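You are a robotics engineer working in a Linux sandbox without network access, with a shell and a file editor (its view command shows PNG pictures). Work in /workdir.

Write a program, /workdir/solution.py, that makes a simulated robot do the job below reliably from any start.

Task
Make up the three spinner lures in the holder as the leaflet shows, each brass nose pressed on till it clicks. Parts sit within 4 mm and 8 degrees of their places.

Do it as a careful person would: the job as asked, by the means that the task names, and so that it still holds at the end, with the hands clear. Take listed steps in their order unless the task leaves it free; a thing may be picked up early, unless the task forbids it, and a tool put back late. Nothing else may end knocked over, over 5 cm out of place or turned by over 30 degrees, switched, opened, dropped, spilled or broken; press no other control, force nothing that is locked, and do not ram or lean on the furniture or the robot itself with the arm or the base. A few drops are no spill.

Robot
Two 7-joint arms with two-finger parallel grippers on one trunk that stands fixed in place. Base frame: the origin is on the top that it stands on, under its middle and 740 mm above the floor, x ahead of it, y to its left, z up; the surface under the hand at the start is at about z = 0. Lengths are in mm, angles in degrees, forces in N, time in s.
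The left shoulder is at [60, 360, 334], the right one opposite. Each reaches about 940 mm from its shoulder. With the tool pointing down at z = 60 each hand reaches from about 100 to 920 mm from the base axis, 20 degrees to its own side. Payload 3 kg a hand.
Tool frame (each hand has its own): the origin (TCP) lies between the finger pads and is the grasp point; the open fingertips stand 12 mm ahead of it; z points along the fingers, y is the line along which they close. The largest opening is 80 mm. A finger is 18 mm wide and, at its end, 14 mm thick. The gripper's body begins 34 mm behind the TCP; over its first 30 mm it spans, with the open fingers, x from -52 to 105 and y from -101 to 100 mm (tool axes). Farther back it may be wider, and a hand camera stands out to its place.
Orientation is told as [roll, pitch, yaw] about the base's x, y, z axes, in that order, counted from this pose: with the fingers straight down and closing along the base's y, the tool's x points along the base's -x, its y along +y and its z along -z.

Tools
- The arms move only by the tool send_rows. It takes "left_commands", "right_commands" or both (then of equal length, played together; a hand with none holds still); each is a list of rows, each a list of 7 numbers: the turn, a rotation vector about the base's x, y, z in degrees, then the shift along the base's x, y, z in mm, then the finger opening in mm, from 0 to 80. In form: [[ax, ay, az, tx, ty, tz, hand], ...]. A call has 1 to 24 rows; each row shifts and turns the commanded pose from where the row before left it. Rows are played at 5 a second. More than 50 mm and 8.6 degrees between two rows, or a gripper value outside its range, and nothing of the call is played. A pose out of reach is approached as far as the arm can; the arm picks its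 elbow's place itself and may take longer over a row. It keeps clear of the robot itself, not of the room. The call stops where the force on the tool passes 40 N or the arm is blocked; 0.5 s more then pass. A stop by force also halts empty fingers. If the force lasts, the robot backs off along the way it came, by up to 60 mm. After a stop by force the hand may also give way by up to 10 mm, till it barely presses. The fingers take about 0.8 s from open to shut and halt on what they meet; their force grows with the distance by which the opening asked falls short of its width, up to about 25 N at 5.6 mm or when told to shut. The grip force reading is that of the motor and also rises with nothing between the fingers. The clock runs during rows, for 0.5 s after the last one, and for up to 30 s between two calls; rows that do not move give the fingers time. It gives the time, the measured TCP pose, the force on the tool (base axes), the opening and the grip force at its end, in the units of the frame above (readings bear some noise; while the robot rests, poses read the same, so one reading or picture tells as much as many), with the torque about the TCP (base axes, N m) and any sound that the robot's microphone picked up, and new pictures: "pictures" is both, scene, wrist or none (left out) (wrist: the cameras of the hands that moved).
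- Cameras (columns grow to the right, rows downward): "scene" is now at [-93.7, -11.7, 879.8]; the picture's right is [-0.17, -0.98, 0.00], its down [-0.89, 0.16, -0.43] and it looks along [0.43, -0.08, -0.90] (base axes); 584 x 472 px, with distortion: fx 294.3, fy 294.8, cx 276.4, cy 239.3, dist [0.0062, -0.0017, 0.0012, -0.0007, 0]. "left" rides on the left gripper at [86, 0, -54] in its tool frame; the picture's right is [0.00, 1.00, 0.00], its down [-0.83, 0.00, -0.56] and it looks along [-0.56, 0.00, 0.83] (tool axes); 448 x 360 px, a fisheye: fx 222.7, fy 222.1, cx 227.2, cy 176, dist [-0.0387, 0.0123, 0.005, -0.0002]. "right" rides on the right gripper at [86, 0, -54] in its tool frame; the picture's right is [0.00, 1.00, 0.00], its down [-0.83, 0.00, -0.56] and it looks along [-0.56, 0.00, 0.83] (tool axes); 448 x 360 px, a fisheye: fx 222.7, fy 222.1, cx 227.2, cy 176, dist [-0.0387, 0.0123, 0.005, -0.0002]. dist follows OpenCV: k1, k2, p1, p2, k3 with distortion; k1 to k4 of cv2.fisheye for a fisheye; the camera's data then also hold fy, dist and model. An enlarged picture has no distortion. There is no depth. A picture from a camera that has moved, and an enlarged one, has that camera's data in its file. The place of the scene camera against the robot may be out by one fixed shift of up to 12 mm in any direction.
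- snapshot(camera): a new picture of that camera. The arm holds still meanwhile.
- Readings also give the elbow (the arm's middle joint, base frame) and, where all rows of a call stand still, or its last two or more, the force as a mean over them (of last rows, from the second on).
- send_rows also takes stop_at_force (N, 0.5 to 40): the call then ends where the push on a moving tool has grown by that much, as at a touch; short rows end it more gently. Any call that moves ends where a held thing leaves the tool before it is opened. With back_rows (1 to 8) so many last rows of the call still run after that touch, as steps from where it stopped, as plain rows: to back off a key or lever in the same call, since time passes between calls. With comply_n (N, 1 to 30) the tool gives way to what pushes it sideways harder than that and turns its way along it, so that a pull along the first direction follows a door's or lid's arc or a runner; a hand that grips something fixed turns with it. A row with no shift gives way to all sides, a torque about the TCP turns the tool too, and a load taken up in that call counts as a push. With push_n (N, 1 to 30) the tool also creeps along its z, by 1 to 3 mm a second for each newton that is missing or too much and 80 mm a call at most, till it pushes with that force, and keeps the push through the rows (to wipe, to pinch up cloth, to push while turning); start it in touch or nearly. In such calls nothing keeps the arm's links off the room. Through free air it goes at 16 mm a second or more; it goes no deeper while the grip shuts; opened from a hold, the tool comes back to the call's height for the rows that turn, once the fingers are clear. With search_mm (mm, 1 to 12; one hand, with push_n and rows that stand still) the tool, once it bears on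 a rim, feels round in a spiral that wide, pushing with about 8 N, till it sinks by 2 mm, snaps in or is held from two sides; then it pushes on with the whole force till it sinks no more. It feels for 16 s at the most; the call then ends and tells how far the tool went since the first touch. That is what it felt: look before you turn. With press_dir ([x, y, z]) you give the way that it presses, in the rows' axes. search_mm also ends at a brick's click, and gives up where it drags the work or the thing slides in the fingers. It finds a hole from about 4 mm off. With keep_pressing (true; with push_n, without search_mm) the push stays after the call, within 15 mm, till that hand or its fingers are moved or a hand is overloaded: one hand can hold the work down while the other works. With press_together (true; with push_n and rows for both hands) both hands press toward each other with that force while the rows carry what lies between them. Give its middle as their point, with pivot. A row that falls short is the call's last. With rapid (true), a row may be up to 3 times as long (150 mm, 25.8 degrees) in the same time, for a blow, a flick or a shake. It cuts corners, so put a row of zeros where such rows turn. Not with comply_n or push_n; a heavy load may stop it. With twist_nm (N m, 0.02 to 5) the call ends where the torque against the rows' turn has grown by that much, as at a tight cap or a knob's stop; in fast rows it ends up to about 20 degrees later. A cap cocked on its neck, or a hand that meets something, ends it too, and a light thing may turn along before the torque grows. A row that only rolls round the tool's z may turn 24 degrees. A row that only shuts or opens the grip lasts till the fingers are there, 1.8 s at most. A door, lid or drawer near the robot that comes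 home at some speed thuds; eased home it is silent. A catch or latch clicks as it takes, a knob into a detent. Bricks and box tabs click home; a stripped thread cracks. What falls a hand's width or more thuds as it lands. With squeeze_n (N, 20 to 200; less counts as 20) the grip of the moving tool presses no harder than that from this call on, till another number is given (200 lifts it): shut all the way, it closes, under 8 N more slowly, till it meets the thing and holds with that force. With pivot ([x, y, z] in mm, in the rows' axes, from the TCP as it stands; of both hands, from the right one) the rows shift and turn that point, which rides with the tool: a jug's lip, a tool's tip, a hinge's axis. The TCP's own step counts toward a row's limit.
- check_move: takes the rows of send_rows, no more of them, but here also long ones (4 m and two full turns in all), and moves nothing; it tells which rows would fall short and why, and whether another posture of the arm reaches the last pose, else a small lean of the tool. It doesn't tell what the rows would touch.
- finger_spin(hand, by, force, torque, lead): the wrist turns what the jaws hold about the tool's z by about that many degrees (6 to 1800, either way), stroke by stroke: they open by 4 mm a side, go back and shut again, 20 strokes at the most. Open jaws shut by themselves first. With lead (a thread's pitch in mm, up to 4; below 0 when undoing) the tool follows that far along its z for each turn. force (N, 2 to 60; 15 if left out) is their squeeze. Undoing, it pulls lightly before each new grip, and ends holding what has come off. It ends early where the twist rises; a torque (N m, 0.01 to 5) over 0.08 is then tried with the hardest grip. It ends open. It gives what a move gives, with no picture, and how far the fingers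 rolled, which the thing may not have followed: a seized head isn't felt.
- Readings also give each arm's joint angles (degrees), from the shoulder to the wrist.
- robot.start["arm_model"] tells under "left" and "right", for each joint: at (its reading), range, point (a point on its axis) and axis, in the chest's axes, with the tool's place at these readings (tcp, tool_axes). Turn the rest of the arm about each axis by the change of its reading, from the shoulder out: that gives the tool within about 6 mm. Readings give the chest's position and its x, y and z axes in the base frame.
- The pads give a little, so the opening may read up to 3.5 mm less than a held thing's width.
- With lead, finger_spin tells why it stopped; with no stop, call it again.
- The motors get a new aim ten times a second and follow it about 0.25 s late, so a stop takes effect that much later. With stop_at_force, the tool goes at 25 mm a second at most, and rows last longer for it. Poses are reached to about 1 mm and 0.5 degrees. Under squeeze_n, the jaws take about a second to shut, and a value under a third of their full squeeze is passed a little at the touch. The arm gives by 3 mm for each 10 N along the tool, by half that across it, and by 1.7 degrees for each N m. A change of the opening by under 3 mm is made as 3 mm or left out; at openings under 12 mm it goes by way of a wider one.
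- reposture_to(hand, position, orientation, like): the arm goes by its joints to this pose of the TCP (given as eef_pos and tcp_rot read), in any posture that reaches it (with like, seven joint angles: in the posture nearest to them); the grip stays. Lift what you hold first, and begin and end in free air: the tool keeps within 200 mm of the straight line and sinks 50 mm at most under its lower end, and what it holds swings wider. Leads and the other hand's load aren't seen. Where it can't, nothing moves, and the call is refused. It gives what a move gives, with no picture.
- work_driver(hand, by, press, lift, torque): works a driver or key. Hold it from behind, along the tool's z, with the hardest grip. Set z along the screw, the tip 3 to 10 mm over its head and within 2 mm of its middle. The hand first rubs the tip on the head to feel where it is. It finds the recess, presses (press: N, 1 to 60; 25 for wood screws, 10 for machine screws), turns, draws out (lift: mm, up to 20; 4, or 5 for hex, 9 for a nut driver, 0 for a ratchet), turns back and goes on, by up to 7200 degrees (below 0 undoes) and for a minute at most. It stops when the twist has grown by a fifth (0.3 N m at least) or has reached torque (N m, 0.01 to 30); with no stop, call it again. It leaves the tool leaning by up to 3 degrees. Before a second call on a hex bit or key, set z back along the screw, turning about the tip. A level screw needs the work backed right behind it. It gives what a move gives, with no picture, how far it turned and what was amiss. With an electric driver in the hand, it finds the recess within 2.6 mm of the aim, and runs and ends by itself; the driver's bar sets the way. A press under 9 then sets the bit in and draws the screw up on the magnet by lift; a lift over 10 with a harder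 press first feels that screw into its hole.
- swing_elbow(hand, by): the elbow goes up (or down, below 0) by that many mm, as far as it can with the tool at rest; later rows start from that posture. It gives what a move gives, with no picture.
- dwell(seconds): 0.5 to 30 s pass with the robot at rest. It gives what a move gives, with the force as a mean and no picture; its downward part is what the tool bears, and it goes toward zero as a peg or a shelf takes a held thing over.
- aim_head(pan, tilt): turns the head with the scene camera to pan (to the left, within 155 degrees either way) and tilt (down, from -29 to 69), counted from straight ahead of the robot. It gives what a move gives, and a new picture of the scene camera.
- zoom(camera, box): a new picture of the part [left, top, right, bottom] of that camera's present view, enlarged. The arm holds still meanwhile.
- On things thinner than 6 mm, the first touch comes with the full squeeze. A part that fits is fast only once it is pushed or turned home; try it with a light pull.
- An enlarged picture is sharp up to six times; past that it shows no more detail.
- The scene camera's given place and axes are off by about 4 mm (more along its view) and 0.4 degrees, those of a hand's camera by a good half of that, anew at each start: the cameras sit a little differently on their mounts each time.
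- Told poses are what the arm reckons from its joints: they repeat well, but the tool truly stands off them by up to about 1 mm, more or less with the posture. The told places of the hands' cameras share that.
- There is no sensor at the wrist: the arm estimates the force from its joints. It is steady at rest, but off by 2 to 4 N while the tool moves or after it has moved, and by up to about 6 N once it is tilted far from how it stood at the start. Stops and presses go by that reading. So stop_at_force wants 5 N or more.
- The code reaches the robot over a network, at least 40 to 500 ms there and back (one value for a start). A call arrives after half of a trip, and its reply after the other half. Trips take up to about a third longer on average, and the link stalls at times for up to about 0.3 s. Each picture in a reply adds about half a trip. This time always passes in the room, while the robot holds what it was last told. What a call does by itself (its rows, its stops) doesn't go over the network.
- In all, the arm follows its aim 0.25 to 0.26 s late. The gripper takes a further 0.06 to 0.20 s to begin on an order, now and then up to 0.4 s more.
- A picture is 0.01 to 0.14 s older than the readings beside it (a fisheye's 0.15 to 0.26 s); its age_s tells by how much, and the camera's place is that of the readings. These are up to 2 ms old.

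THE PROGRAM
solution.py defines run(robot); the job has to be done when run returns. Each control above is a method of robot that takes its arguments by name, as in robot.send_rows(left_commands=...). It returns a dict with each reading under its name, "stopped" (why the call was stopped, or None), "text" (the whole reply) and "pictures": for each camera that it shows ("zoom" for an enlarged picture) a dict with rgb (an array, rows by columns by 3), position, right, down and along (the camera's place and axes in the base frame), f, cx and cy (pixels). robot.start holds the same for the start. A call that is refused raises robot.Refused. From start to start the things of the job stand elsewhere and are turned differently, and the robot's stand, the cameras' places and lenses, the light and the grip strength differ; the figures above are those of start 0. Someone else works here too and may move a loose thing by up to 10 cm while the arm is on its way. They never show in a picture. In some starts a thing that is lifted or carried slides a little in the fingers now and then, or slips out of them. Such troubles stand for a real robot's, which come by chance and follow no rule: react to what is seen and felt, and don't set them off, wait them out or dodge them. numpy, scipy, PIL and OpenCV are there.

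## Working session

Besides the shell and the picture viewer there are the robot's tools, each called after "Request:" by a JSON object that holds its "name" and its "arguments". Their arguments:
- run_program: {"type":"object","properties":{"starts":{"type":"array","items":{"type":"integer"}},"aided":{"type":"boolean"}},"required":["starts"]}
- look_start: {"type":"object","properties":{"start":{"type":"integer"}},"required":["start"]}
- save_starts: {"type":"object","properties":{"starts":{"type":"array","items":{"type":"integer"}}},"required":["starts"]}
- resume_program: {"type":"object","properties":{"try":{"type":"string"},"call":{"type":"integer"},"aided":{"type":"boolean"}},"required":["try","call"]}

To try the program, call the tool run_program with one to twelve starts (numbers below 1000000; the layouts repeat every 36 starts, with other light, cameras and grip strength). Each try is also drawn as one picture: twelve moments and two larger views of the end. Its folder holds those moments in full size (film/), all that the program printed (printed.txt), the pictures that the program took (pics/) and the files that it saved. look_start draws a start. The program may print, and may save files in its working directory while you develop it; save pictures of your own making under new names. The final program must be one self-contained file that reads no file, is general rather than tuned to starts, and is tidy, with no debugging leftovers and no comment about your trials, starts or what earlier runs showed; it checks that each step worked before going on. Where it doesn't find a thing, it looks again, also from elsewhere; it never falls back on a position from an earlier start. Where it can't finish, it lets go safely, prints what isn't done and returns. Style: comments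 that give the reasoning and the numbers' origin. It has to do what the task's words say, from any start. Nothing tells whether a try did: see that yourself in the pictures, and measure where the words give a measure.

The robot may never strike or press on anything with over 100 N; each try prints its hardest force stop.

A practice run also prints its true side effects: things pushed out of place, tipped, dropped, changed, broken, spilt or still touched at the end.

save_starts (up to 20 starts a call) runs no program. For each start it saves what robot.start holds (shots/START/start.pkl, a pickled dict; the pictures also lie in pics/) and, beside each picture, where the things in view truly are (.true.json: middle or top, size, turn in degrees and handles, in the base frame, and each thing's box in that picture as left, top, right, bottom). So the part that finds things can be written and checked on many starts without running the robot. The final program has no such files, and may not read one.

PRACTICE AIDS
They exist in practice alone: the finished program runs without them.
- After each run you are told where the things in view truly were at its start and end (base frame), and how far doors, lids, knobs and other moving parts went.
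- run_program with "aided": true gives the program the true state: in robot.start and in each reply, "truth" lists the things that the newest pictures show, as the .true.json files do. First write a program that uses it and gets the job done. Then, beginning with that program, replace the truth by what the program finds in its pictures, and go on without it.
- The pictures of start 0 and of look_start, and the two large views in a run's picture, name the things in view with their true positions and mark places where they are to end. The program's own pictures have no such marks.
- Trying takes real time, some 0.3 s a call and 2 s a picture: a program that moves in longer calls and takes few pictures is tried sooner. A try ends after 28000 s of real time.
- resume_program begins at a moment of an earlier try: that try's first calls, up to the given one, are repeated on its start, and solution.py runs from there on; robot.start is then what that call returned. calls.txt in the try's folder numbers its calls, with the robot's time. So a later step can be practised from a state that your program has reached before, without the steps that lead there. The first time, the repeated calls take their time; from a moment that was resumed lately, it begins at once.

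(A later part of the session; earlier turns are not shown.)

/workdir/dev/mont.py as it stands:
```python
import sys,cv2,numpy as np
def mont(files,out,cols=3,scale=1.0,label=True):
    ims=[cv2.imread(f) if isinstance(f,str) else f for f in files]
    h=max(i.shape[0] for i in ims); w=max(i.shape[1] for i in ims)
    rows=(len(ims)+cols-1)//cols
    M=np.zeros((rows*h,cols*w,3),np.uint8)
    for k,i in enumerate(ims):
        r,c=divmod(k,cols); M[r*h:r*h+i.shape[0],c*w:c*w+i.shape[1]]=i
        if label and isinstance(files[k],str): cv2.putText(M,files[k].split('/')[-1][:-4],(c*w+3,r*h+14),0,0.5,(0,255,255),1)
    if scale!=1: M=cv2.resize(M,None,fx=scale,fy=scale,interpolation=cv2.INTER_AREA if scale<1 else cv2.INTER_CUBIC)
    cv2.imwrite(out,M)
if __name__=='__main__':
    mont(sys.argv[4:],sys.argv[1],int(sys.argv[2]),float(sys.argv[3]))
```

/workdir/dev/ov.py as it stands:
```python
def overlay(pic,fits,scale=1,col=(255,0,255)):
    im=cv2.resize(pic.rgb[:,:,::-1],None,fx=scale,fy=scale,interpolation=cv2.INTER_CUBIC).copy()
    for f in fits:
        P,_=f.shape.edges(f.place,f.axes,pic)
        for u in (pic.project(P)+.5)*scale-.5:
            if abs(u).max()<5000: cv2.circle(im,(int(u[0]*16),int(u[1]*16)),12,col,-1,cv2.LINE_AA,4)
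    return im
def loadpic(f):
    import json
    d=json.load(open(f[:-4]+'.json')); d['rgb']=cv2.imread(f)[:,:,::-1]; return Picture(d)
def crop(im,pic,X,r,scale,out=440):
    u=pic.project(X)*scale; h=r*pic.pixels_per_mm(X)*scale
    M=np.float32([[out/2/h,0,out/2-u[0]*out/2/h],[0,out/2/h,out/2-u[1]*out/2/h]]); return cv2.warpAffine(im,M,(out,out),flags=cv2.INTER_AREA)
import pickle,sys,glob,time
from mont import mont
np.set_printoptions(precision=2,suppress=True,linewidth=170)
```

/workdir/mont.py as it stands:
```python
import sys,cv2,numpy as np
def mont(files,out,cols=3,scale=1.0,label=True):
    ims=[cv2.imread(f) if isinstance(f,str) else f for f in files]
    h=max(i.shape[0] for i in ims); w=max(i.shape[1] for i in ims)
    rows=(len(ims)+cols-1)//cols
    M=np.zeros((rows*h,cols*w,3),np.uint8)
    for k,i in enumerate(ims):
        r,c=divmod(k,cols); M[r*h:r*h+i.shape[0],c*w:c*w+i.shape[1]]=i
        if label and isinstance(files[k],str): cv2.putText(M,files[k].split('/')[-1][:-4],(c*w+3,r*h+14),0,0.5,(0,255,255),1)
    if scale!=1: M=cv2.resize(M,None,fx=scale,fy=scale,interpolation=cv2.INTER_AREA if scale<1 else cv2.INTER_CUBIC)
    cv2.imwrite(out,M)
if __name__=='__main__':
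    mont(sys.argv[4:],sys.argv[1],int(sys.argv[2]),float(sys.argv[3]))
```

```bash
cd /workdir; sed -n 290,530p src/k_job.py
```

```text
            askew = np.linalg.norm(turn_between(part.axes, release.axes)) > 3
            axes = release.axes @ grip.held.axes.T if askew else pose.axes
            mouth = axes @ grip.held.place
            above = entry + turn((yaw_of(axes[:, 1]) - 90) * UP) @ peck + 3.5 * UP - mouth
            arm.move(above, axes, step=5)
            arm.trim(above)
            self.check_hold()
            if arm.move(arm.aim - 10 * UP, step=1, touch=5.5):
                break
            arm.move(at_height(arm.aim, above[2] + HOVER), pose.axes, step=5)
        else:
            pose.shun()
            raise Setback(f"the {shape.name} does not go on")
        arm.move(at_height(arm.aim, release.place[2] - mouth[2]), step=1 if shape is NOSE else 2, touch=7)
        if shape is NOSE:
            self.press(lure)
        self.check_seat(lure, self.let_go(max(hover[2], WIRE_TIP + 22) + 13 * (shape is NOSE)), close=True)
        lure.doubtful = False

    def press(self, lure):
        """Push down on the nose, a millimetre at a time, until it clicks.

        The arm gives by 0.3 mm for each newton, so ten steps come to about 30 N. The nose itself
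        has 1.2 mm to go: more means that it slides in the fingers.
        """
        arm, start = self.arm, self.arm.place[2]
        for _ in range(10):
            if any("snap" in sound or "click" in sound for sound in arm.heard) or start - arm.place[2] > 3:
                break
            arm.move(arm.aim - UP, loaded=True)
        lure.clicked = any("snap" in sound or "click" in sound for sound in arm.heard)
        arm.move(at_height(arm.aim, arm.place[2]), loaded=True)

    def press_with_fingertips(self, lure):
        """Press on the eye of a nose that the grip alone did not get home."""
        nose = lure.parts[NOSE]
        axes = [tool_axes(yaw) for yaw in YAWS]
        place = nose.place + (27 + 12) * UP
        pose = self.scout.go([pose for arm in self.scout.arms for pose in
                              arm.rate(self.scout.obstacles(arm, lure.parts.values()), [place] * len(axes), axes, 0, 15)])
        arm = pose.arm
        arm.set_fingers(0)
        arm.trim(place + 15 * UP)
        arm.heard.clear()
        if not arm.move(arm.aim - 20 * UP, step=1, touch=5.5):
            self.press(lure)
        arm.move(place + 20 * UP, step=10)
        arm.set_fingers(20)
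        self.check_seat(lure, nose)

    def check_seat(self, lure, part, close=False):
        """See that the part sits on the lure: from where the hand is, if `close`, then from elsewhere."""
        shape, known = part.shape, part.shape in lure.parts
        guess = Fit(shape, at_height(lure.hole, SEAT[shape]), turn(yaw_of(part.axes[:, 0]) * UP))
        guesses = [guess.turned(yaw * UP) for yaw in (range(0, 180, 10) if shape is PROPELLER else [0])]
        hidden = covered_by([self.bench.outline(self.bench.holder)], guess.place)
        middle, reach = (guess.place + 50 * UP, 50) if shape is BODY else (guess.middle, 34)
        lure.parts.setdefault(shape, guess)
        try:
            for here in (close, False):
                pictures, pose = (self.arm.look_twice(middle, reach, 20), None) if here else self.scout.glance(middle, reach, lure.parts[shape])
                fit = find_standing(guesses, pictures, hidden, 4 + SEAT[shape] / 8, range(-4, 14), 1 if shape is BODY else 4)
                if fit:
                    break
                if pose:
                    pose.shun()
        finally:
            if not known:
                del lure.parts[shape]
        if not fit:
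            raise Setback(f"the {shape.name} is not to be seen on the {MARKS[lure.mark]} lure")
        lure.parts[shape] = fit
        if abs(fit.place[2] - SEAT[shape]) > 3.5:
            lure.trouble = f"its {shape.name} sits {fit.place[2] - SEAT[shape]:+.0f} mm off its height"

    # The steps

    def carry_out(self, part, plan):
        if isinstance(plan, Shove):
            self.shove(part, plan)
        else:
            self.pick(part, plan)
            self.put_down()

    def shift(self, part, plan):
        """Get a part out of the way."""
        print(f"moving the {part.colour} {part.shape.name} to where there is more room")
        part = self.scout.remeasure(part, plan.pose)
        _, plan = self.way_to_shift(part, [plan.pose.arm])
        if plan is None:
            raise Setback(f"no room to take the {part.shape.name}")
        self.carry_out(part, plan)
        self.scout.remeasure(self.scout.parts[-1])

    def sweep_out(self, part):
        """Sweep a part out from where the fingers do not reach, with a body that is borrowed from the rack."""
        scout, plans, onward = self.scout, [], {}

        def paddles(arm, bodies, tilt):
            return [(grip.pose.price, (body, grip)) for body in bodies if body.shape is BODY and stands(body)
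                    for grip in takings(arm, body, scout.obstacles(arm, [body]), False, [tilt])]

        # Taken with the camera low, a body lies flat once the hand is tilted the other way.
        for arm, tilt in itertools.product(scout.arms, (-45, -39, -33, -24)):
            price, paddle = best(paddles(arm, scout.parts, tilt))
            for more, shove in shoves(arm, part, scout.obstacles(arm, [part]), self.obstacles_later(arm, part), paddle[1]) if paddle else ():
                key, swept = tuple(np.round(shove.shift)), replace(part, place=part.place + shove.shift)
                if key not in onward:
                    onward[key] = min([2 * AGAIN] + [grip.pose.price for other in scout.arms
                                                     for grip in takings(other, swept, scout.obstacles(other, [part]), True)])
                plans.append((0.3 * price + more + onward[key], (*paddle, shove)))
        _, plan = best(plans)
        if plan is None:
            raise Hopeless(f"the {part.colour} {part.shape.name} is out of the hands' reach")
        print(f"sweeping the {part.colour} {part.shape.name} out into the open")
        body, grip, shove = plan
        _, paddle = best(paddles(grip.pose.arm, [scout.remeasure(body, grip.pose)], grip.tilt))
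        if paddle:
            self.pick(*paddle)
            self.shove(part, shove)
            swept = scout.parts[-1]
            self.put_down(elsewhere=False)
            scout.remeasure(swept)

    def prepare(self):
        """Move the parts that the wires would make hard to get at, then those at the foot of the mast."""
        scout, left = self.scout, []
        for _ in range(2 * ATTEMPTS):
            if scout.clues:
                self.attempt(scout.search, scout.missing)
            parts = [part for part in scout.parts if part.shape is not BODY and part not in left]
            by_holder = [part for part in parts if beside(self.bench.outline(self.bench.holder), part.middle) < 110]
            by_mast = [part for part in parts if np.hypot(*part.middle[:2]) < 140]
            if not by_holder + by_mast:
                return
            part = (by_holder + by_mast)[0]
            later = self.way_to_shift(part, scout.arms, later=True)[0] if by_holder else np.inf
            now, plan = self.way_to_shift(part, scout.arms) if later > 45 else (np.inf, None)
            if not by_holder and now > 2.5 * AGAIN and not isinstance(self.attempt(self.sweep_out, part), Hopeless):
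                continue
            # What is awkward in any case is better done while there is room to try again.
            if now + (15 if later < 70 + AGAIN * (not stands(part)) else -15) < later:
                self.attempt(self.shift, part, plan)
            else:
                left.append(part)

    def make_room(self, part):
        for other in sorted(self.scout.parts, key=lambda other: level_distance(other.middle, part.middle)):
            if other is not part and level_distance(other.middle, part.middle) < 110:
                _, plan = self.way_to_shift(other, self.scout.arms)
                if plan:
                    return self.shift(other, plan)
        self.scout.parts.sort(key=lambda other: other is not part)  # any other of its kind is to be tried first
        raise Hopeless(f"no room to take the {part.colour} {part.shape.name}")

    def advance(self, shape, lure, attempt):
        """Do the next thing toward getting such a part onto the lure."""
        scout = self.scout
        if shape in lure.parts:
            return self.press_with_fingertips(lure)
        if lure.doubtful:
            # A part that left the fingers over the lure may have found its own way.
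            lure.doubtful = False
            return self.check_seat(lure, Fit(shape, lure.hole, self.bench.holder.axes))
        part, reluctance = scout.find(shape, lure), 70 + 25 * attempt
        plan, _ = self.choose(part, lure, scout.arms, reluctance)
        if plan is None:
            return self.make_room(part)
        part = scout.remeasure(part, plan.pose)
        if part not in scout.choices(shape, lure):
            return
        plan, direct = self.choose(part, lure, [plan.pose.arm], reluctance)
        if plan and direct:
            self.pick(part, plan)
            self.thread(lure)
        elif plan:
            self.carry_out(part, plan)

    def attempt(self, action, *arguments):
        """Run a step with an empty hand. After a setback, get the hand clear and return the setback."""
        try:
            if self.grip:
                self.put_down()
            action(*arguments)
        except self.setbacks as setback:
            print(setback)
            if isinstance(setback, Slipped):
                self.grip = None
                self.scout.clues.append(self.arm.place)
            if self.arm and self.arm.place[2] < 135:
                with suppress(*self.setbacks):
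                    self.arm.move(self.arm.place + LIFT * UP, self.arm.axes, step=10)
            return setback

    def fit(self, shape, lure):
        """Get such a part onto the lure, or note why not."""
        setbacks = []
        for attempt in range(ATTEMPTS):
            setbacks += filter(None, [self.attempt(self.advance, shape, lure, attempt)])
            if lure.trouble:
                return
            if lure.has(shape):
                return print(f"{MARKS[lure.mark]} lure: {PALETTE[shape][lure.mark]} {shape.name} in place")
            if sum(isinstance(setback, Hopeless) for setback in setbacks) == 2:
                break
        lure.trouble = str(setbacks[-1]) if setbacks else f"its {shape.name} could not be fitted"

    def do(self):
        scout = self.scout
        for step in (scout.set_up, scout.take_stock, scout.correct_head):
            if all(self.attempt(step) for _ in range(3)) and not scout.lures:
                return
        self.attempt(scout.search, scout.missing)
        self.prepare()
        # A lure that had to be given up gets a second chance when the bench is emptier.
        for _ in range(2):
            for lure in scout.lures:
                if not lure.has(NOSE):
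                    lure.trouble = ""
            for shape, lure in itertools.product(SEAT, scout.lures):
                if not (lure.trouble or lure.has(shape)):
                    self.fit(shape, lure)

    def finish(self):
        """Leave the hands empty and out of the way."""
        if all(self.attempt(self.scout.park) for _ in range(3)) and self.grip:
            # There is no way to a better place, so the part is set down on what lies below it.
            with suppress(*self.setbacks):
                self.arm.move(at_height(self.arm.place, 0), self.arm.axes, step=2, touch=6)
                self.let_go(200)


def run(robot):
    job = Job(robot)
    job.do()
    job.finish()
    for lure in job.scout.lures:
        print(f"The {MARKS[lure.mark]} lure is " + (f"not done: {lure.trouble}." if lure.trouble else "done."))
    if not job.scout.lures:
        print("No lure is done: the holder could not be measured.")
```

```bash
cd /workdir; cat dev/ed.py dev/lg.sh; ls runs | tail -12; for r in 252 253 254; do echo == $r; grep -n -A22 "DROP at" runs/033_start$r/log.txt | cut -c1-220 | head -90; done
```

```text
def sub(p,*pairs):
    p='/workdir/src/'+p; s=open(p).read()
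    for a,b in pairs:
        assert s.count(a)==1,(p,a,s.count(a)); s=s.replace(a,b)
    open(p,'w').write(s)
def between(p,a,b,new):
    p='/workdir/src/'+p; s=open(p).read(); i=s.index(a); j=s.index(b,i) if b else len(s); open(p,'w').write(s[:i]+new+s[j:])
#!/bin/sh
# usage: lg.sh RUN lo hi
awk -v lo=$2 -v hi=$3 '{n=substr($1,2)+0; if(n>=lo && n<=hi) print}' /workdir/runs/$1/log.txt | sed 's/share //; s/stopped in row/row/; s/ ([a-z]* hand): the force on the tool changed.*\[(/ [(/; s/array(//g; s/  */ /g; s/\[ /[/g; s/\.0* / /g' | cut -c1-${4:-190}
027_start224
028_start224
029_start224
030_start220
031_start220
032_start219
032_start230
032_start260
032_start307
033_start252
033_start253
033_start254
== 252
31:[164 257s] DROP at [ 343.2 -174.1  125.5] share 0.74
32-[166 259s] PRINT the body is not in the fingers
33-[167 261s] SWEEP 1
34-[174 270s]  inspect left nw [150. 366.] yellow body share 0.86 at [ 374.93 -147.53    4.76] tilt 64.9 yaw -139 | ('yellow lure body', array([0.16, 1.25, 0.86]), 66) 8s
35-[174 270s]  shift? body [ 360.36 -158.29   13.25]  51 Grip 1s
36-[174 270s]  choose False (13, 'left cost 48 room 15.0 yaw -144 tilt 12 at [ 322.59 -186.2    39.93] q [ 66.  33.   0. 112. -19.  40. -63.]') 1s
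37-[180 283s]  inspect left nw [143. 367.] yellow body share 0.87 at [ 374.87 -147.56    4.77] tilt 65.2 yaw -132 | ('yellow lure body', array([0.08, 1.1 , 0.67]), 66) 4s
38-[180 283s]  shift? body [ 360.29 -158.38   13.17]  148 Grip 0s
39-[180 283s]  choose False (13, 'left cost 48 room 15.0 yaw -143 tilt 12 at [ 322.51 -186.42   39.64] q [ 66.  33.   0. 112. -19.  40. -62.]') 0s
40-[180 283s]  pick body 13 left cost 48 room 15.0 yaw -143 tilt 12 at [ 322.51 -186.42   39.64] q [ 66.  33.   0. 112. -19.  40. -62.]
41-[189 300s]   in hand yellow body share 0.89 at [ 374.35 -148.32   43.84] tilt 65.0 yaw -132 | ('yellow lure body', array([ 0.4 ,  0.62, -0.17]), 66) moved [-0.18  0.22  0.99] gap 1.4 fitted
42-[189 300s]   gap 1.4 held [55.55  0.32 48.16]
43-[192 308s]   let go at [245.2 -86.9  64.3] F [ 0.4 -1.4 -0.2] gap 1.4 tilt 0 part [273.44 -38.96  16.24] tilt 53
44-[194 311s]  shift? body [265.32 -52.75  18.88]  165 Grip 0s
45-[194 311s]  choose False (13, 'right cost 65 room 5.2 yaw -120 tilt -30 at [ 237.41 -100.14   28.39] q [  56.   11.    0.  150.   -2.   49. -181.]') 0s
46-[204 327s]  inspect right nw [150. 225.] yellow body share 0.68 at [275.65 -35.81  18.9 ] tilt 90.0 yaw 151 | ('yellow lure body', array([-0.09, -0.2 , -0.1 ]), 90) 3s
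47-[204 327s]  shift? body [265.99 -53.32  18.9 ]  165 Grip 0s
48-[204 327s]  choose False (13, 'right cost 65 room 4.7 yaw -119 tilt -24 at [ 239.41 -101.46   28.12] q [  56.    8.    0.  155.   -3.   41. -182.]') 0s
49-[204 327s]  pick body 13 right cost 65 room 4.7 yaw -119 tilt -24 at [ 239.41 -101.46   28.12] q [  56.    8.    0.  155.   -3.   41. -182.]
50-[212 342s]   in hand yellow body share 0.68 at [275.96 -36.24  58.37] tilt 89.9 yaw 156 | ('yellow lure body', array([ 0.21, -0.63,  0.45]), 90) moved [0. 0. 0.] gap 1.0 NOFIT
51-[213 347s]    stopped: stopped in row 23 (right hand): the force on the tool changed by as much as was asked; the [('right', [239.4, -101.4, 27.8], [0.5, 0.6, 2.9])]
52-[213 347s]   let go at [ 239.4 -101.4   27.8] F [0.5 0.6 2.9] gap 1.0 tilt -24 part [275.76 -35.84  18.77] tilt 90
53-[215 351s] PRINT the body has not come up with the hand
--
104:[353 601s] DROP at [ 363.6 -171.6  126.9] share 0.65
105-[355 603s] PRINT the body is not in the fingers
106-[356 605s] SWEEP 1
107-[363 612s]  inspect left nw [165. 398.] green body share 0.83 at [ 388.92 -175.89    5.43] tilt 71.5 yaw 56 | ('green lure body', array([ 0.4 ,  0.89, -0.31]), 71) 8s
108-[363 612s]  shift? body [ 401.58 -161.77   11.77]  inf NoneType 1s
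109-[363 612s]  choose True None 1s
110-[363 612s]  shift? body [ 417.42 -116.35   24.  ]  7 Grip 2s
111-[363 612s] PRINT moving the blue body to where there is more room
112-[369 628s]    up share 0.89
113-[369 628s]  inspect left nw [213. 377.] blue body share 0.89 at [ 417.71 -116.17    4.  ] tilt 0.0 yaw 0 | ('blue lure body', array([-0.29,  0.83,  0.  ]), 0) 1s
114-[369 628s]  shift? body [ 417.71 -116.17   24.  ]  7 Grip 1s
115-[369 628s]  pick body 14.1 left cost 7 room 15.0 yaw -210 tilt -0 at [ 417.71 -116.17   72.  ] q [  53.   26.   -0.  117.    0.   36. -157.]
116-[377 641s]   in hand blue body share 0.91 at [ 417.7  -116.3    44.38] tilt 0.1 yaw 0 | ('blue lure body', array([0.74, 1.61, 0.38]), 0) moved [-0.01  0.01 -0.18] gap 1.8 fitted
117-[377 641s]   gap 1.8 held [-0.07  0.02 67.92]
118-[381 650s]   let go at [190.8  21.2  80.5] F [-0.2 -0.6  0.7] gap 1.8 tilt -0 part [190.74  21.4   12.58] tilt 0
119-[388 658s]    up share 0.85
120-[388 658s]  inspect left nw [150. 120.] blue body share 0.85 at [189.58  21.13  12.  ] tilt 0.0 yaw 0 | ('blue lure body', array([-0.42,  1.13,  0.  ]), 0) 1s
121-[388 658s]  shift? body [ 401.58 -161.77   11.77]  158 Grip 0s
122-[388 658s]  choose False (13, 'right cost 53 room 15.0 yaw 48 tilt 12 at [ 434.29 -125.25   33.28] q [ 33.  17.  -0. 140.  -5.  35. -11.]') 0s
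123-[397 674s]  inspect right nw [170. 398.] green body share 0.70 at [ 388.95 -176.78    5.29] tilt 70.1 yaw 46 | ('green lure body', array([ 0.2 , -0.29,  0.63]), 71) 4s
124-[397 674s]  shift? body [ 401.51 -162.79   12.11]  57 Grip 0s
125-[397 674s]  choose False (13, 'right cost 57 room 15.0 yaw 48 tilt 24 at [ 433.97 -126.59   34.77] q [ 34.  21.  -0. 131.  -7.  51.  -9.]') 0s
126-[397 674s]  pick body 13 right cost 57 room 15.0 yaw 48 tilt 24 at [ 433.97 -126.59   34.77] q [ 34.  21.  -0. 131.  -7.  51.  -9.]
--
149:[464 781s] DROP at [219.4 -43.9 147.3] share 0.17
150-[466 783s] PRINT the body is not in the fingers
151-[466 783s] SWEEP 1
152-[469 787s]    stopped: stopped (left hand): the force on the tool passed its limit at 40 N (the readings are from [('left', [215.1, -46.6, 111.2], [1.2, -1.6, 2.1])]
153-[469 787s]    travel: the left arm stopped (left hand): the force on the tool passed its limit at 40 N (the readings are from after the stop); the commanded pose is now the measured one [  66.    7.    2.  149.    0.
154-[470 789s]    stopped: stopped (left hand): the force on the tool passed its limit at 40 N (the readings are from [('left', [213.5, -46.1, 96.3], [0.9, -1.2, 2.7])]
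155-[470 789s]    travel: the left arm stopped (left hand): the force on the tool passed its limit at 40 N (the readings are from after the stop); the commanded pose is now the measured one [  70.    9.   -1.  150.   -1.
156-[471 791s]    travel: the left arm fell short [ 68.  12.   1. 144.   1.  30. -62.] [ 69.  19.  -0. 138.   4.  38.   5.]
157-[472 792s]    stopped: stopped (left hand): the force on the tool passed its limit at 45 N (the readings are from [('left', [219.6, -55.3, 95.5], [0.2, -0.6, 3.4])]
158-[472 792s]    travel: the left arm stopped (left hand): the force on the tool passed its limit at 45 N (the readings are from after the stop); the commanded pose is now the measured one [ 68.  12.   1. 144.  -0.  31.
159-[473 794s]    stopped: stopped (left hand): the force on the tool passed its limit at 40 N (the readings are from [('left', [220.7, -53.4, 94.7], [-0.3, -0.4, 8.0])]
160-[473 794s]    travel: the left arm stopped (left hand): the force on the tool passed its limit at 40 N (the readings are from after the stop); the commanded pose is now the measured one [ 70.  11.  -1. 146.  21.  27.
161-[474 796s]    stopped: stopped (left hand): the force on the tool passed its limit at 53 N (the readings are from [('left', [221.2, -50.4, 95.8], [0.7, -2.0, 4.2])]
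162-[474 796s]    travel: the left arm stopped (left hand): the force on the tool passed its limit at 53 N (the readings are from after the stop); the commanded pose is now the measured one [ 66.  10.   2. 148.  11.  22.
163-[474 796s] SURVEY
164-[492 813s]    up share None
165-[492 813s]  inspect right nw [213. 325.] None 1s
166-[497 819s]    up share None
167-[497 819s]  inspect right nw [214. 377.] None 1s
168-[503 829s]    up share None
169-[503 829s]  inspect right nw [215. 429.] None 1s
170-[509 836s]  inspect right nw [198. 540.] None 6s
171-[509 836s]    travel: no clear way for the right arm [ 15.  26.   1. 126.   5.  43.  12.] [112.  50.  -0.  78.  -6.  97.  -6.]
== 253
31:[161 285s] DROP at [ 450.7 -203.4  131.4] share 0.23
32-[163 288s] PRINT the body is not in the fingers
33-[164 290s] SWEEP 1
34-[171 299s]  inspect left nw [171. 458.] yellow body share 0.89 at [ 451.56 -203.51    0.  ] tilt 0.0 yaw -1 | ('yellow lure body', array([-0.44, -0.51,  0.  ]), 0) 7s
35-[171 299s]  choose True (14.1, 'left cost 7 room 15.0 yaw -105 tilt -0 at [ 451.56 -203.51   68.  ] q [ 55.  40.   0.  94.  -0.  46. -50.]') 1s
36-[177 313s]    up share 0.78
37-[177 313s]  inspect left nw [175. 463.] yellow body share 0.78 at [ 451.27 -203.81    0.  ] tilt 0.0 yaw 1 | ('yellow lure body', array([-0.73, -0.81,  0.  ]), 0) 1s
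38-[177 313s]  choose True (14.1, 'left cost 7 room 15.0 yaw -105 tilt 0 at [ 451.27 -203.81   68.  ] q [ 55.  40.   0.  94.  -0.  46. -50.]') 0s
39-[177 313s]  pick body 14.1 left cost 7 room 15.0 yaw -105 tilt 0 at [ 451.27 -203.81   68.  ] q [ 55.  40.   0.  94.  -0.  46. -50.]
40-[186 330s]   in hand yellow body share 0.74 at [ 450.91 -204.     38.99] tilt 0.3 yaw 1 | ('yellow lure body', array([ 0.02, -0.8 , -0.02]), 0) moved [-0.17  0.09 -0.08] gap 1.5 fitted
41-[186 330s]   gap 1.5 held [ 0.33  0.1  68.01]
42-[191 337s]   entry [0.11 0.4  0.  ] left [  67.   27.    0.  117.   -0.   35. -158.] tilt 0
43-[193 339s]   in hand yellow body share 0.73 at [ 303.9  -177.15   35.96] tilt 0.1 yaw -120 | ('yellow lure body', array([-0.06, -0.21, -0.04]), 0) moved [-0.03  0.01  0.03] gap 1.5 fitted
44-[198 349s]   let go at [ 303.3 -176.8   74.3] F [ 0.8 -0.8 -1. ] gap 1.5 tilt 0 part [ 303.5  -177.15    6.26] tilt 0
45-[204 356s]    upright yellow body share 0.79 at [ 303.83 -177.39    6.13] tilt 0.1 yaw -120 | ('yellow lure body', array([-0.26, -0.45,  0.13]), 0)
46-[204 356s] PRINT yellow lure: yellow body in place
47-[204 356s]  choose True (14.1, 'left cost 7 room 15.0 yaw -210 tilt -0 at [ 420.27 -126.16   72.  ] q [  53.   28.   -0.  115.    0.   37. -157.]') 1s
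48-[209 363s]    up share 0.87
49-[209 363s]  inspect left nw [208. 386.] green body share 0.87 at [ 419.72 -126.28    4.  ] tilt 0.0 yaw -0 | ('green lure body', array([-0.28, -0.28,  0.  ]), 0) 1s
50-[209 363s]  choose True (14.1, 'left cost 7 room 15.0 yaw -210 tilt 0 at [ 419.72 -126.28   72.  ] q [  54.   28.   -0.  115.    0.   37. -156.]') 1s
51-[209 363s]  pick body 14.1 left cost 7 room 15.0 yaw -210 tilt 0 at [ 419.72 -126.28   72.  ] q [  54.   28.   -0.  115.    0.   37. -156.]
52-[218 379s]   in hand green body share 0.85 at [ 419.49 -126.35   42.99] tilt 0.2 yaw -0 | ('green lure body', array([-0.43, -0.46, -0.01]), 0) moved [-0.09  0.06  0.01] gap 1.7 fitted
53-[218 379s]   gap 1.7 held [-0.69  0.04 67.91]
54:[220 382s] DROP at [ 360.7 -205.   124.7] share 0.83
55-[222 386s] PRINT the body is not in the fingers
56-[223 388s] SWEEP 1
57-[230 398s]  inspect left nw [179. 275.] None 7s
58-[236 411s]  inspect left nw [ 36. 398.] None 5s
59-[242 424s]  inspect left nw [125. 350.] None 6s
60-[247 436s]  inspect left nw [125. 392.] None 7s
61-[253 450s]  inspect left nw [110. 534.] None 8s
62-[263 474s]  inspect right nw [ 96. 546.] None 8s
63-[268 488s]  inspect right nw [126. 449.] None 10s
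64-[275 508s]  inspect right nw [ 80. 288.] None 8s
65-[286 532s]  inspect left nw [146. 266.] None 6s
66-[293 546s]  inspect left nw [ 53. 497.] None 7s
67-[301 567s]  inspect left nw [149. 287.] None 6s
68-[306 580s]  inspect left nw [ 60. 292.] None 8s
69-[306 580s] SURVEY
70-[326 611s]    up share None
71-[326 611s]  inspect left nw [209. 387.] None 1s
72-[331 620s]    up share None
73-[331 620s]  inspect left nw [209. 491.] None 1s
74-[341 639s]  inspect right nw [176. 434.] green body share 0.77 at [ 418.48 -169.62    6.89] tilt 90.0 yaw 49 | ('green lure body', array([-0.43,  0.01, -0.11]), 90) 8s
75-[341 639s]  shift? body [ 433.63 -182.67    6.89]  inf NoneType 1s
76-[341 639s]  choose True None 1s
--
114:[433 828s] DROP at [ 282.9 -261.7  129.3] share 0.67
115-[435 831s] PRINT the body is not in the fingers
116-[446 849s]  inspect right nw [182. 393.] green body share 0.79 at [ 392.45 -135.36    6.9 ] tilt 90.0 yaw -134 | ('green lure body', array([ 0.62,  0.17, -0.1 ]), 90) 3s
117-[446 849s] SWEEP 1
118-[446 849s] SURVEY
119-[458 859s] HIDING []
120-[458 859s] SWEEP 6
121-[458 859s] SWEEP 15
122-[458 859s] PRINT the blue body is nowhere to be seen
123-[465 877s]  inspect right nw [182. 393.] green body share 0.77 at [ 392.29 -135.5     6.9 ] tilt 90.0 yaw -134 | ('green lure body', array([ 0.49,  0.06, -0.1 ]), 90) 3s
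124-[465 877s] SWEEP 0
125-[465 877s] SURVEY
126-[477 887s] HIDING []
127-[477 887s] SWEEP 6
128-[477 887s] SWEEP 15
129-[477 887s] PRINT the blue body is nowhere to be seen
130-[478 887s] CAP
131-[478 887s] cpu 230 MB 312
== 254
31:[158 261s] DROP at [412.7 131.4 130. ] share 0.23
32-[160 264s] PRINT the body is not in the fingers
33-[161 266s] SWEEP 1
34-[169 274s]  inspect right nw [185. 549.] None 8s
35-[175 291s]  inspect right nw [183. 362.] None 8s
36-[180 305s]  inspect right nw [125. 348.] None 5s
37-[186 316s]  inspect right nw [198. 259.] None 5s
38-[191 327s]  inspect right nw [125. 394.] None 5s
39-[196 337s]  inspect right nw [125. 461.] None 7s
40-[202 352s]  inspect right nw [104. 258.] None 8s
41-[208 370s]  inspect right nw [152. 259.] None 8s
42-[213 384s]  inspect right nw [ 95. 232.] None 8s
43-[225 413s]  inspect left nw [ 77. 236.] None 6s
44-[225 413s] SURVEY
45-[245 445s]    up share None
46-[245 445s]  inspect left nw [227. 354.] None 1s
47-[251 453s]  inspect left nw [117. 542.] None 9s
48-[251 453s]    travel: no clear way for the left arm [ 10.  17.   0. 144. -35.  26. -47.] [  83.   10.   -0.  133.   28.   59. -146.]
49-[251 453s]    travel: no clear way for the left arm [ 10.  17.   0. 144. -35.  26. -47.] [115.  17.  -0. 121. -18.  68. -24.]
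50-[260 478s]  inspect right nw [ 18. -55.] None 10s
51-[267 494s]  inspect left nw [-235.  768.] None 2s
52-[275 505s]  inspect right nw [194.  74.] None 5s
53-[275 505s] HIDING ['body']
--
149:[931 1773s] DROP at [359.3 214.3 125. ] share 0.87
150-[933 1776s] PRINT the body is not in the fingers
151-[934 1778s] SWEEP 1
152-[936 1779s] SURVEY
153-[953 1798s]    up share None
154-[953 1798s]  inspect right nw [227. 354.] None 1s
155-[958 1804s]    up share None
156-[958 1804s]  inspect right nw [172. 442.] None 1s
157-[958 1804s] HIDING ['body']
158-[958 1804s] SWEEP 6
159-[974 1830s]  inspect left nw [ 87. 106.] None 4s
160-[979 1839s]  inspect left nw [117.  80.] None 4s
161-[992 1865s]  inspect left nw [248. 305.] None 4s
162-[1001 1883s]  inspect right nw [135. 205.] None 5s
163-[1008 1897s]  inspect right nw [131. 226.] None 3s
164-[1019 1918s]  inspect left nw [123. 260.] None 5s
165-[1030 1940s]  inspect right nw [ 98. 257.] None 5s
166-[1044 1967s]  inspect left nw [113. 552.] None 5s
167-[1058 1995s]  inspect right nw [ 91. 341.] None 3s
168-[1064 2006s]  inspect right nw [ 91. 381.] None 3s
169-[1073 2024s]  inspect left nw [ 91. 421.] None 3s
170-[1082 2043s]  inspect right nw [ 91. 461.] None 3s
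171-[1093 2064s]  inspect left nw [231. 347.] None 3s
```

```bash
cd /workdir; cat dev/lib.py; cat dev/sv.py
```

```text
import pickle,sys,glob,time,json,os
sys.path.insert(0,'/workdir/dev')
import numpy as np
from mont import mont
np.set_printoptions(precision=2,suppress=True,linewidth=170)
exec(''.join(open(f).read() for f in sorted(glob.glob('/workdir/src/*.py')))); exec(open('/workdir/dev/ov.py').read())
def dec(d):
    p=object.__new__(Picture); p.rgb=cv2.imdecode(d['png'],1); p.eye,p.axes,p.focal,p.centre=d['eye'],d['axes'],d['focal'],d['centre']; p.fisheye=False; p.edge_maps={}; return p
class FakeRobot:
    Refused=RuntimeError
    def __init__(s,start): s.start=dict(start); s.start['pictures']={k:dict(rgb=np.zeros((360,448,3),np.uint8),position=[0,0,0],right=[1,0,0],down=[0,1,0],along=[0,0,1],f=222,cx=224,cy=180) for k in('left','right')}
def loadrun(d,cls=None):
    D=pickle.load(open(d+'/data.pkl','rb')); r=FakeRobot(D['start']); b=(cls or Bench)(r)
    b.tiles=[dec(t) for t in D['tiles']]; b.holder=Fit(HOLDER,*D['holder']); b.rack=Fit(RACK,*D['rack']); b.boards=[Fit(BOARD,*x) for x in D['boards']]; b.leaflet=D['leaf']
    return D,r,b
exec(open('/workdir/dev/lib.py').read())
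SH={s.name:s for s in (BODY,BIG_BEAD,SMALL_BEAD,PROPELLER,NOSE)}
def load(d): return pickle.load(open(d+'/save.pkl','rb'))
def fit_of(e): return e['fit'] and Fit(SH[e['fit'][0]],e['fit'][1],e['fit'][2],e['fit'][3])
if __name__=='__main__':
    S=load(sys.argv[1]); lo,hi=int(sys.argv[2]),int(sys.argv[3]); kinds=sys.argv[4].split(',') if len(sys.argv)>4 else None
    ims=[]
    for e in S:
        if lo<=e['n']<=hi and (not kinds or e['kind'] in kinds):
            for p in e['pics']:
                p=dec(p); f=fit_of(e); im=overlay(p,[f] if f else []); cv2.putText(im,'%d %s'%(e['n'],e['kind']),(4,18),0,.6,(0,255,255),2); ims.append(im)
    mont(ims[:20],'/workdir/v/m.png',5 if len(ims)>8 else 4,.7 if len(ims)>8 else .85)
```

```bash
cd /workdir; sed -n 74,114p runs/033_start253/log.txt | cut -c1-220; echo; sed -n 53,103p runs/033_start252/log.txt | cut -c1-200
```

```text
[341 639s]  inspect right nw [176. 434.] green body share 0.77 at [ 418.48 -169.62    6.89] tilt 90.0 yaw 49 | ('green lure body', array([-0.43,  0.01, -0.11]), 90) 8s
[341 639s]  shift? body [ 433.63 -182.67    6.89]  inf NoneType 1s
[341 639s]  choose True None 1s
[341 639s]  shift? body [ 457.29 -162.72   24.  ]  8 Grip 1s
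[341 639s] PRINT moving the blue body to where there is more room
[350 662s]    up share 0.87
[350 662s]  inspect left nw [208. 438.] blue body share 0.87 at [ 457.68 -162.17    4.  ] tilt 0.0 yaw 0 | ('blue lure body', array([-0.32, -0.17,  0.  ]), 0) 1s
[350 662s]  shift? body [ 457.68 -162.17   24.  ]  8 Grip 1s
[350 662s]  pick body 14.1 left cost 7 room 15.0 yaw 45 tilt 0 at [ 457.68 -162.17   72.  ] q [ 53.  35.  -0. 103.   0.  42.  98.]
[359 679s]   in hand blue body share 0.75 at [ 458.01 -161.88   43.16] tilt 0.3 yaw 0 | ('blue lure body', array([-0.18,  0.08,  0.16]), 0) moved [-0.08  0.04 -0.26] gap 1.5 fitted
[359 679s]   gap 1.5 held [-0.09 -0.05 68.54]
[364 692s]   let go at [ 106.4 -170.1   69.4] F [-0.1 -1.  -0.3] gap 1.5 tilt -0 part [ 106.26 -170.26    0.86] tilt 0
[371 702s]    up share 0.77
[371 702s]  inspect left nw [-45. 196.] blue body share 0.77 at [ 106.05 -169.9     0.  ] tilt 0.0 yaw -0 | ('blue lure body', array([0.05, 0.1 , 0.  ]), 0) 1s
[371 702s]  shift? body [ 433.63 -182.67    6.89]  287 Shove 1s
[371 702s]  choose False ('SHOVE', 'left cost 22 room 5.9 yaw 45 tilt 0 at [ 491.9  -248.58   14.  ] q [55. 56. -0. 73.  1. 51. 99.]') 1s
[378 715s]  inspect left nw [177. 436.] green body share 0.68 at [ 414.72 -173.56   13.08] tilt 97.9 yaw 148 | ('green lure body', array([-1.06,  0.93, -0.13]), 90) 3s
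[378 715s]  shift? body [ 431.26 -184.45   10.32]  264 Shove 0s
[378 715s]  choose False ('SHOVE', 'left cost 19 room 6.6 yaw 45 tilt 0 at [ 489.78 -247.42   14.  ] q [55. 56. -1. 74.  1. 50. 99.]') 0s
[378 715s]  shove green body share 0.68 at [ 414.72 -173.56   13.08] tilt 97.9 yaw 148 | ('green lure body', array([-1.06,  0.93, -0.13]), 90) by [-63.64  63.64   0.  ] stroke [[489.8, -247.4, 14.0], [423.3, -181.0, 14.0
[391 744s]   shoved to [ 367.62 -120.81   10.32]
[391 744s]  shift? body [ 367.62 -120.81   10.32]  234 Shove 3s
[391 744s]  choose False ('SHOVE', 'right cost 8 room 14.5 yaw -165 tilt -24 at [357.92 -86.67  16.62] q [  40.   19.   -0.  139.   14.   45. -167.]') 3s
[401 763s]  inspect right nw [175. 345.] None 3s
[401 763s] PRINT the body is no longer where it was
[402 768s] SWEEP 1
[414 787s]  inspect left nw [180. 392.] green body share 0.73 at [ 392.29 -135.53    6.88] tilt 90.0 yaw 46 | ('green lure body', array([ 0.56,  0.1 , -0.12]), 90) 6s
[414 787s]  shift? body [ 406.63 -149.47    6.88]  inf NoneType 1s
[414 787s]  choose True None 1s
[414 787s] PRINT no room to take the green body
[415 794s]  shift? body [ 406.63 -149.47    6.88]  inf NoneType 1s
[415 794s]  choose True None 1s
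[415 794s] PRINT no room to take the green body
[416 797s]  choose True (14.1, 'left cost 20 room 9.6 yaw -150 tilt -24 at [ 106.05 -169.9    68.  ] q [  83.   19.   -0.  133.   51.   29. -113.]') 0s
[422 808s]    up share 0.81
[422 808s]  inspect left nw [-45. 195.] blue body share 0.81 at [ 105.82 -169.97    0.  ] tilt 0.0 yaw -0 | ('blue lure body', array([-0.18,  0.03,  0.  ]), 0) 1s
[422 808s]  choose True (14.1, 'left cost 20 room 9.4 yaw -150 tilt -24 at [ 105.82 -169.97   68.  ] q [  83.   19.   -0.  133.   51.   29. -112.]') 0s
[422 808s]  pick body 14.1 left cost 20 room 9.4 yaw -150 tilt -24 at [ 105.82 -169.97   68.  ] q [  83.   19.   -0.  133.   51.   29. -112.]
[431 824s]   in hand blue body share 0.86 at [ 106.47 -170.08   39.87] tilt 0.3 yaw -1 | ('blue lure body', array([-0.38, -0.23, -0.13]), 0) moved [-0.13 -0.07 -0.02] gap 1.5 fitted
[431 824s]   gap 1.5 held [27.76 -0.13 62.11]
[433 828s] DROP at [ 282.9 -261.7  129.3] share 0.67

[215 351s] PRINT the body has not come up with the hand
[216 353s]  shift? body [265.99 -53.32  18.9 ]  166 Shove 6s
[216 353s]  choose False ('SHOVE', 'left cost 8 room 15.0 yaw 30 tilt 0 at [ 293.07 -100.21   26.  ] q [ 64.  23.  -0. 134.   0.  23.  93.]') 6s
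[226 373s]  inspect left nw [150. 226.] yellow body share 0.83 at [276.57 -34.41  18.9 ] tilt 90.0 yaw -29 | ('yellow lure body', array([ 0.65,  1.29, -0.1 ]), 90) 4s
[226 373s]  shift? body [266.83 -51.88  18.9 ]  168 Shove 4s
[226 373s]  choose False ('SHOVE', 'left cost 8 room 15.0 yaw 30 tilt 0 at [293.78 -98.56  26.  ] q [ 63.  23.  -0. 134.   0.  23.  93.]') 4s
[226 373s]  shove yellow body share 0.83 at [276.57 -34.41  18.9 ] tilt 90.0 yaw -29 | ('yellow lure body', array([ 0.65,  1.29, -0.1 ]), 90) by [-15.    25.98   0.  ] stroke [[293.8, -98.6, 26.0], [2
[236 398s]   shoved to [251.83 -25.9   18.9 ]
[236 398s]  shift? body [251.83 -25.9   18.9 ]  146 Grip 1s
[236 398s]  choose False (13, 'right cost 46 room 6.1 yaw 61 tilt 12 at [231.86 -61.71  27.11] q [ 60.   7.  -0. 158.  -0.  27.  -0.]') 1s
[248 416s]  inspect right nw [160. 196.] None 4s
[248 416s] PRINT the body is no longer where it was
[249 421s] SWEEP 1
[261 437s]  inspect left nw [152. 224.] yellow body share 0.86 at [276.28 -31.56  18.89] tilt 90.0 yaw 142 | ('yellow lure body', array([-0.54,  2.07, -0.11]), 90) 8s
[261 437s]  shift? body [263.92 -47.28  18.89]  86 Grip 1s
[261 437s]  choose False (13, 'left cost 85 room 3.4 yaw -128 tilt 45 at [237.26 -81.17  28.35] q [ 79.  31.  -0. 119. -35.  68. -24.]') 1s
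[267 452s]  inspect left nw [153. 220.] yellow body share 0.80 at [275.2  -31.57  18.9 ] tilt 90.0 yaw 144 | ('yellow lure body', array([-0.28,  1.05, -0.1 ]), 90) 4s
[267 452s]  shift? body [263.43 -47.74  18.9 ]  169 Grip 0s
[267 452s]  choose False (13, 'left cost 69 room 5.0 yaw -126 tilt -30 at [231.07 -92.21  28.39] q [  68.   20.    0.  139.   80.   25. -133.]') 0s
[267 452s]  pick body 13 left cost 69 room 5.0 yaw -126 tilt -30 at [231.07 -92.21  28.39] q [  68.   20.    0.  139.   80.   25. -133.]
[278 473s]   in hand yellow body share 0.80 at [274.64 -31.21  58.87] tilt 89.9 yaw 148 | ('yellow lure body', array([ 0.22,  0.36, -0.06]), 90) moved [0. 0. 0.] gap 1.0 NOFIT
[279 478s]   let go at [230.6 -92.1  28.6] F [-1.  -2.2  1.9] gap 1.0 tilt -30 part [274.96 -31.08  19.2 ] tilt 90
[281 482s] PRINT the body has not come up with the hand
[282 484s]  shift? body [263.43 -47.74  18.9 ]  172 Grip 9s
[282 484s]  choose False (13, 'left cost 72 room 3.9 yaw 54 tilt 24 at [231.07 -92.21  28.12] q [ 70.  19.  -0. 139.  71.  21.  57.]') 9s
[288 502s]  inspect left nw [153. 220.] yellow body share 0.81 at [275.05 -30.76  18.88] tilt 90.0 yaw -36 | ('yellow lure body', array([ 0.57,  0.85, -0.12]), 90) 5s
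[288 502s]  shift? body [263.28 -46.93  18.88]  106 Grip 0s
[288 502s]  choose False (13, 'left cost 105 room 2.0 yaw -126 tilt 45 at [237.91 -81.8   28.35] q [ 79.  32.  -0. 118. -34.  69. -24.]') 0s
[288 502s]  pick body 13 left cost 105 room 2.0 yaw -126 tilt 45 at [237.91 -81.8   28.35] q [ 79.  32.  -0. 118. -34.  69. -24.]
[298 521s]   in hand yellow body share 0.77 at [274.79 -30.37  58.4 ] tilt 89.9 yaw -37 | ('yellow lure body', array([ 0.34,  1.22, -0.51]), 90) moved [-0.46  0.1   0.2 ] gap 1.4 fitted
[298 521s]   gap 1.4 held [37.7   0.16 51.68]
[302 532s]   let go at [217.2 -30.2  75.8] F [-2.2 -0.2 -0.8] gap 1.4 tilt -45 part [212.16 -21.96  12.57] tilt 0
[304 536s]  choose True (14.1, 'left cost 10 room 15.0 yaw -225 tilt 0 at [212.18 -21.83  80.  ] q [  68.    2.   -0.  154.   -0.   23. -157.]') 1s
[310 543s]    up share 0.9
[310 543s]  inspect left nw [135. 165.] yellow body share 0.90 at [212.76 -21.43  12.  ] tilt 0.0 yaw 0 | ('yellow lure body', array([-0.24,  1.57,  0.  ]), 0) 1s
[310 543s]  choose True (14.1, 'left cost 10 room 15.0 yaw -225 tilt -0 at [212.76 -21.43  80.  ] q [  68.    2.   -0.  154.   -0.   23. -157.]') 0s
[310 543s]  pick body 14.1 left cost 10 room 15.0 yaw -225 tilt -0 at [212.76 -21.43  80.  ] q [  68.    2.   -0.  154.   -0.   23. -157.]
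[319 557s]   in hand yellow body share 0.84 at [211.84 -21.05  51.67] tilt 0.1 yaw 0 | ('yellow lure body', array([-0.1 ,  0.87,  0.67]), 0) moved [-0.02  0.1  -0.37] gap 1.4 fitted
[319 557s]   gap 1.4 held [-0.62  0.13 67.73]
[325 563s]   entry [-0.12 -0.12  0.  ] left [  67.   28.    1.  117.   -1.   35. -157.] tilt 0
[327 564s]   in hand yellow body share 0.84 at [ 304.54 -175.26   36.18] tilt 0.2 yaw -0 | ('yellow lure body', array([0.52, 1.56, 0.18]), 0) moved [ 0.01 -0.06  0.09] gap 1.4 fitted
[332 573s]   let go at [ 304.3 -176.1   74.2] F [ 0.9 -0.8  1.1] gap 1.4 tilt 0 part [ 304.14 -175.66    6.38] tilt 0
[338 579s]    upright yellow body share 0.82 at [ 304.72 -176.13    6.91] tilt 0.1 yaw -0 | ('yellow lure body', array([0.71, 0.92, 0.91]), 0)
[338 579s] PRINT yellow lure: yellow body in place
[338 579s]  choose True (14.1, 'left cost 7 room 15.0 yaw -210 tilt -0 at [380.02 -80.22  72.  ] q [  54.   20.   -0.  129.    0.   32. -156.]') 1s
[343 585s]    up share 0.87
[343 585s]  inspect left nw [212. 325.] green body share 0.87 at [379.8  -80.21   4.  ] tilt 0.0 yaw -0 | ('green lure body', array([-0.2 ,  0.79,  0.  ]), 0) 1s
[343 585s]  choose True (14.1, 'left cost 7 room 15.0 yaw -210 tilt 0 at [379.8  -80.21  72.  ] q [  54.   20.   -0.  129.    0.   32. -156.]') 0s
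[343 585s]  pick body 14.1 left cost 7 room 15.0 yaw -210 tilt 0 at [379.8  -80.21  72.  ] q [  54.   20.   -0.  129.    0.   32. -156.]
[351 598s]   in hand green body share 0.89 at [378.92 -80.26  43.84] tilt 0.2 yaw -0 | ('green lure body', array([ 0.06,  1.74, -0.16]), 0) moved [-0.08 -0.01 -0.44] gap 1.8 fitted
[351 598s]   gap 1.8 held [-0.26 -0.01 67.86]
```

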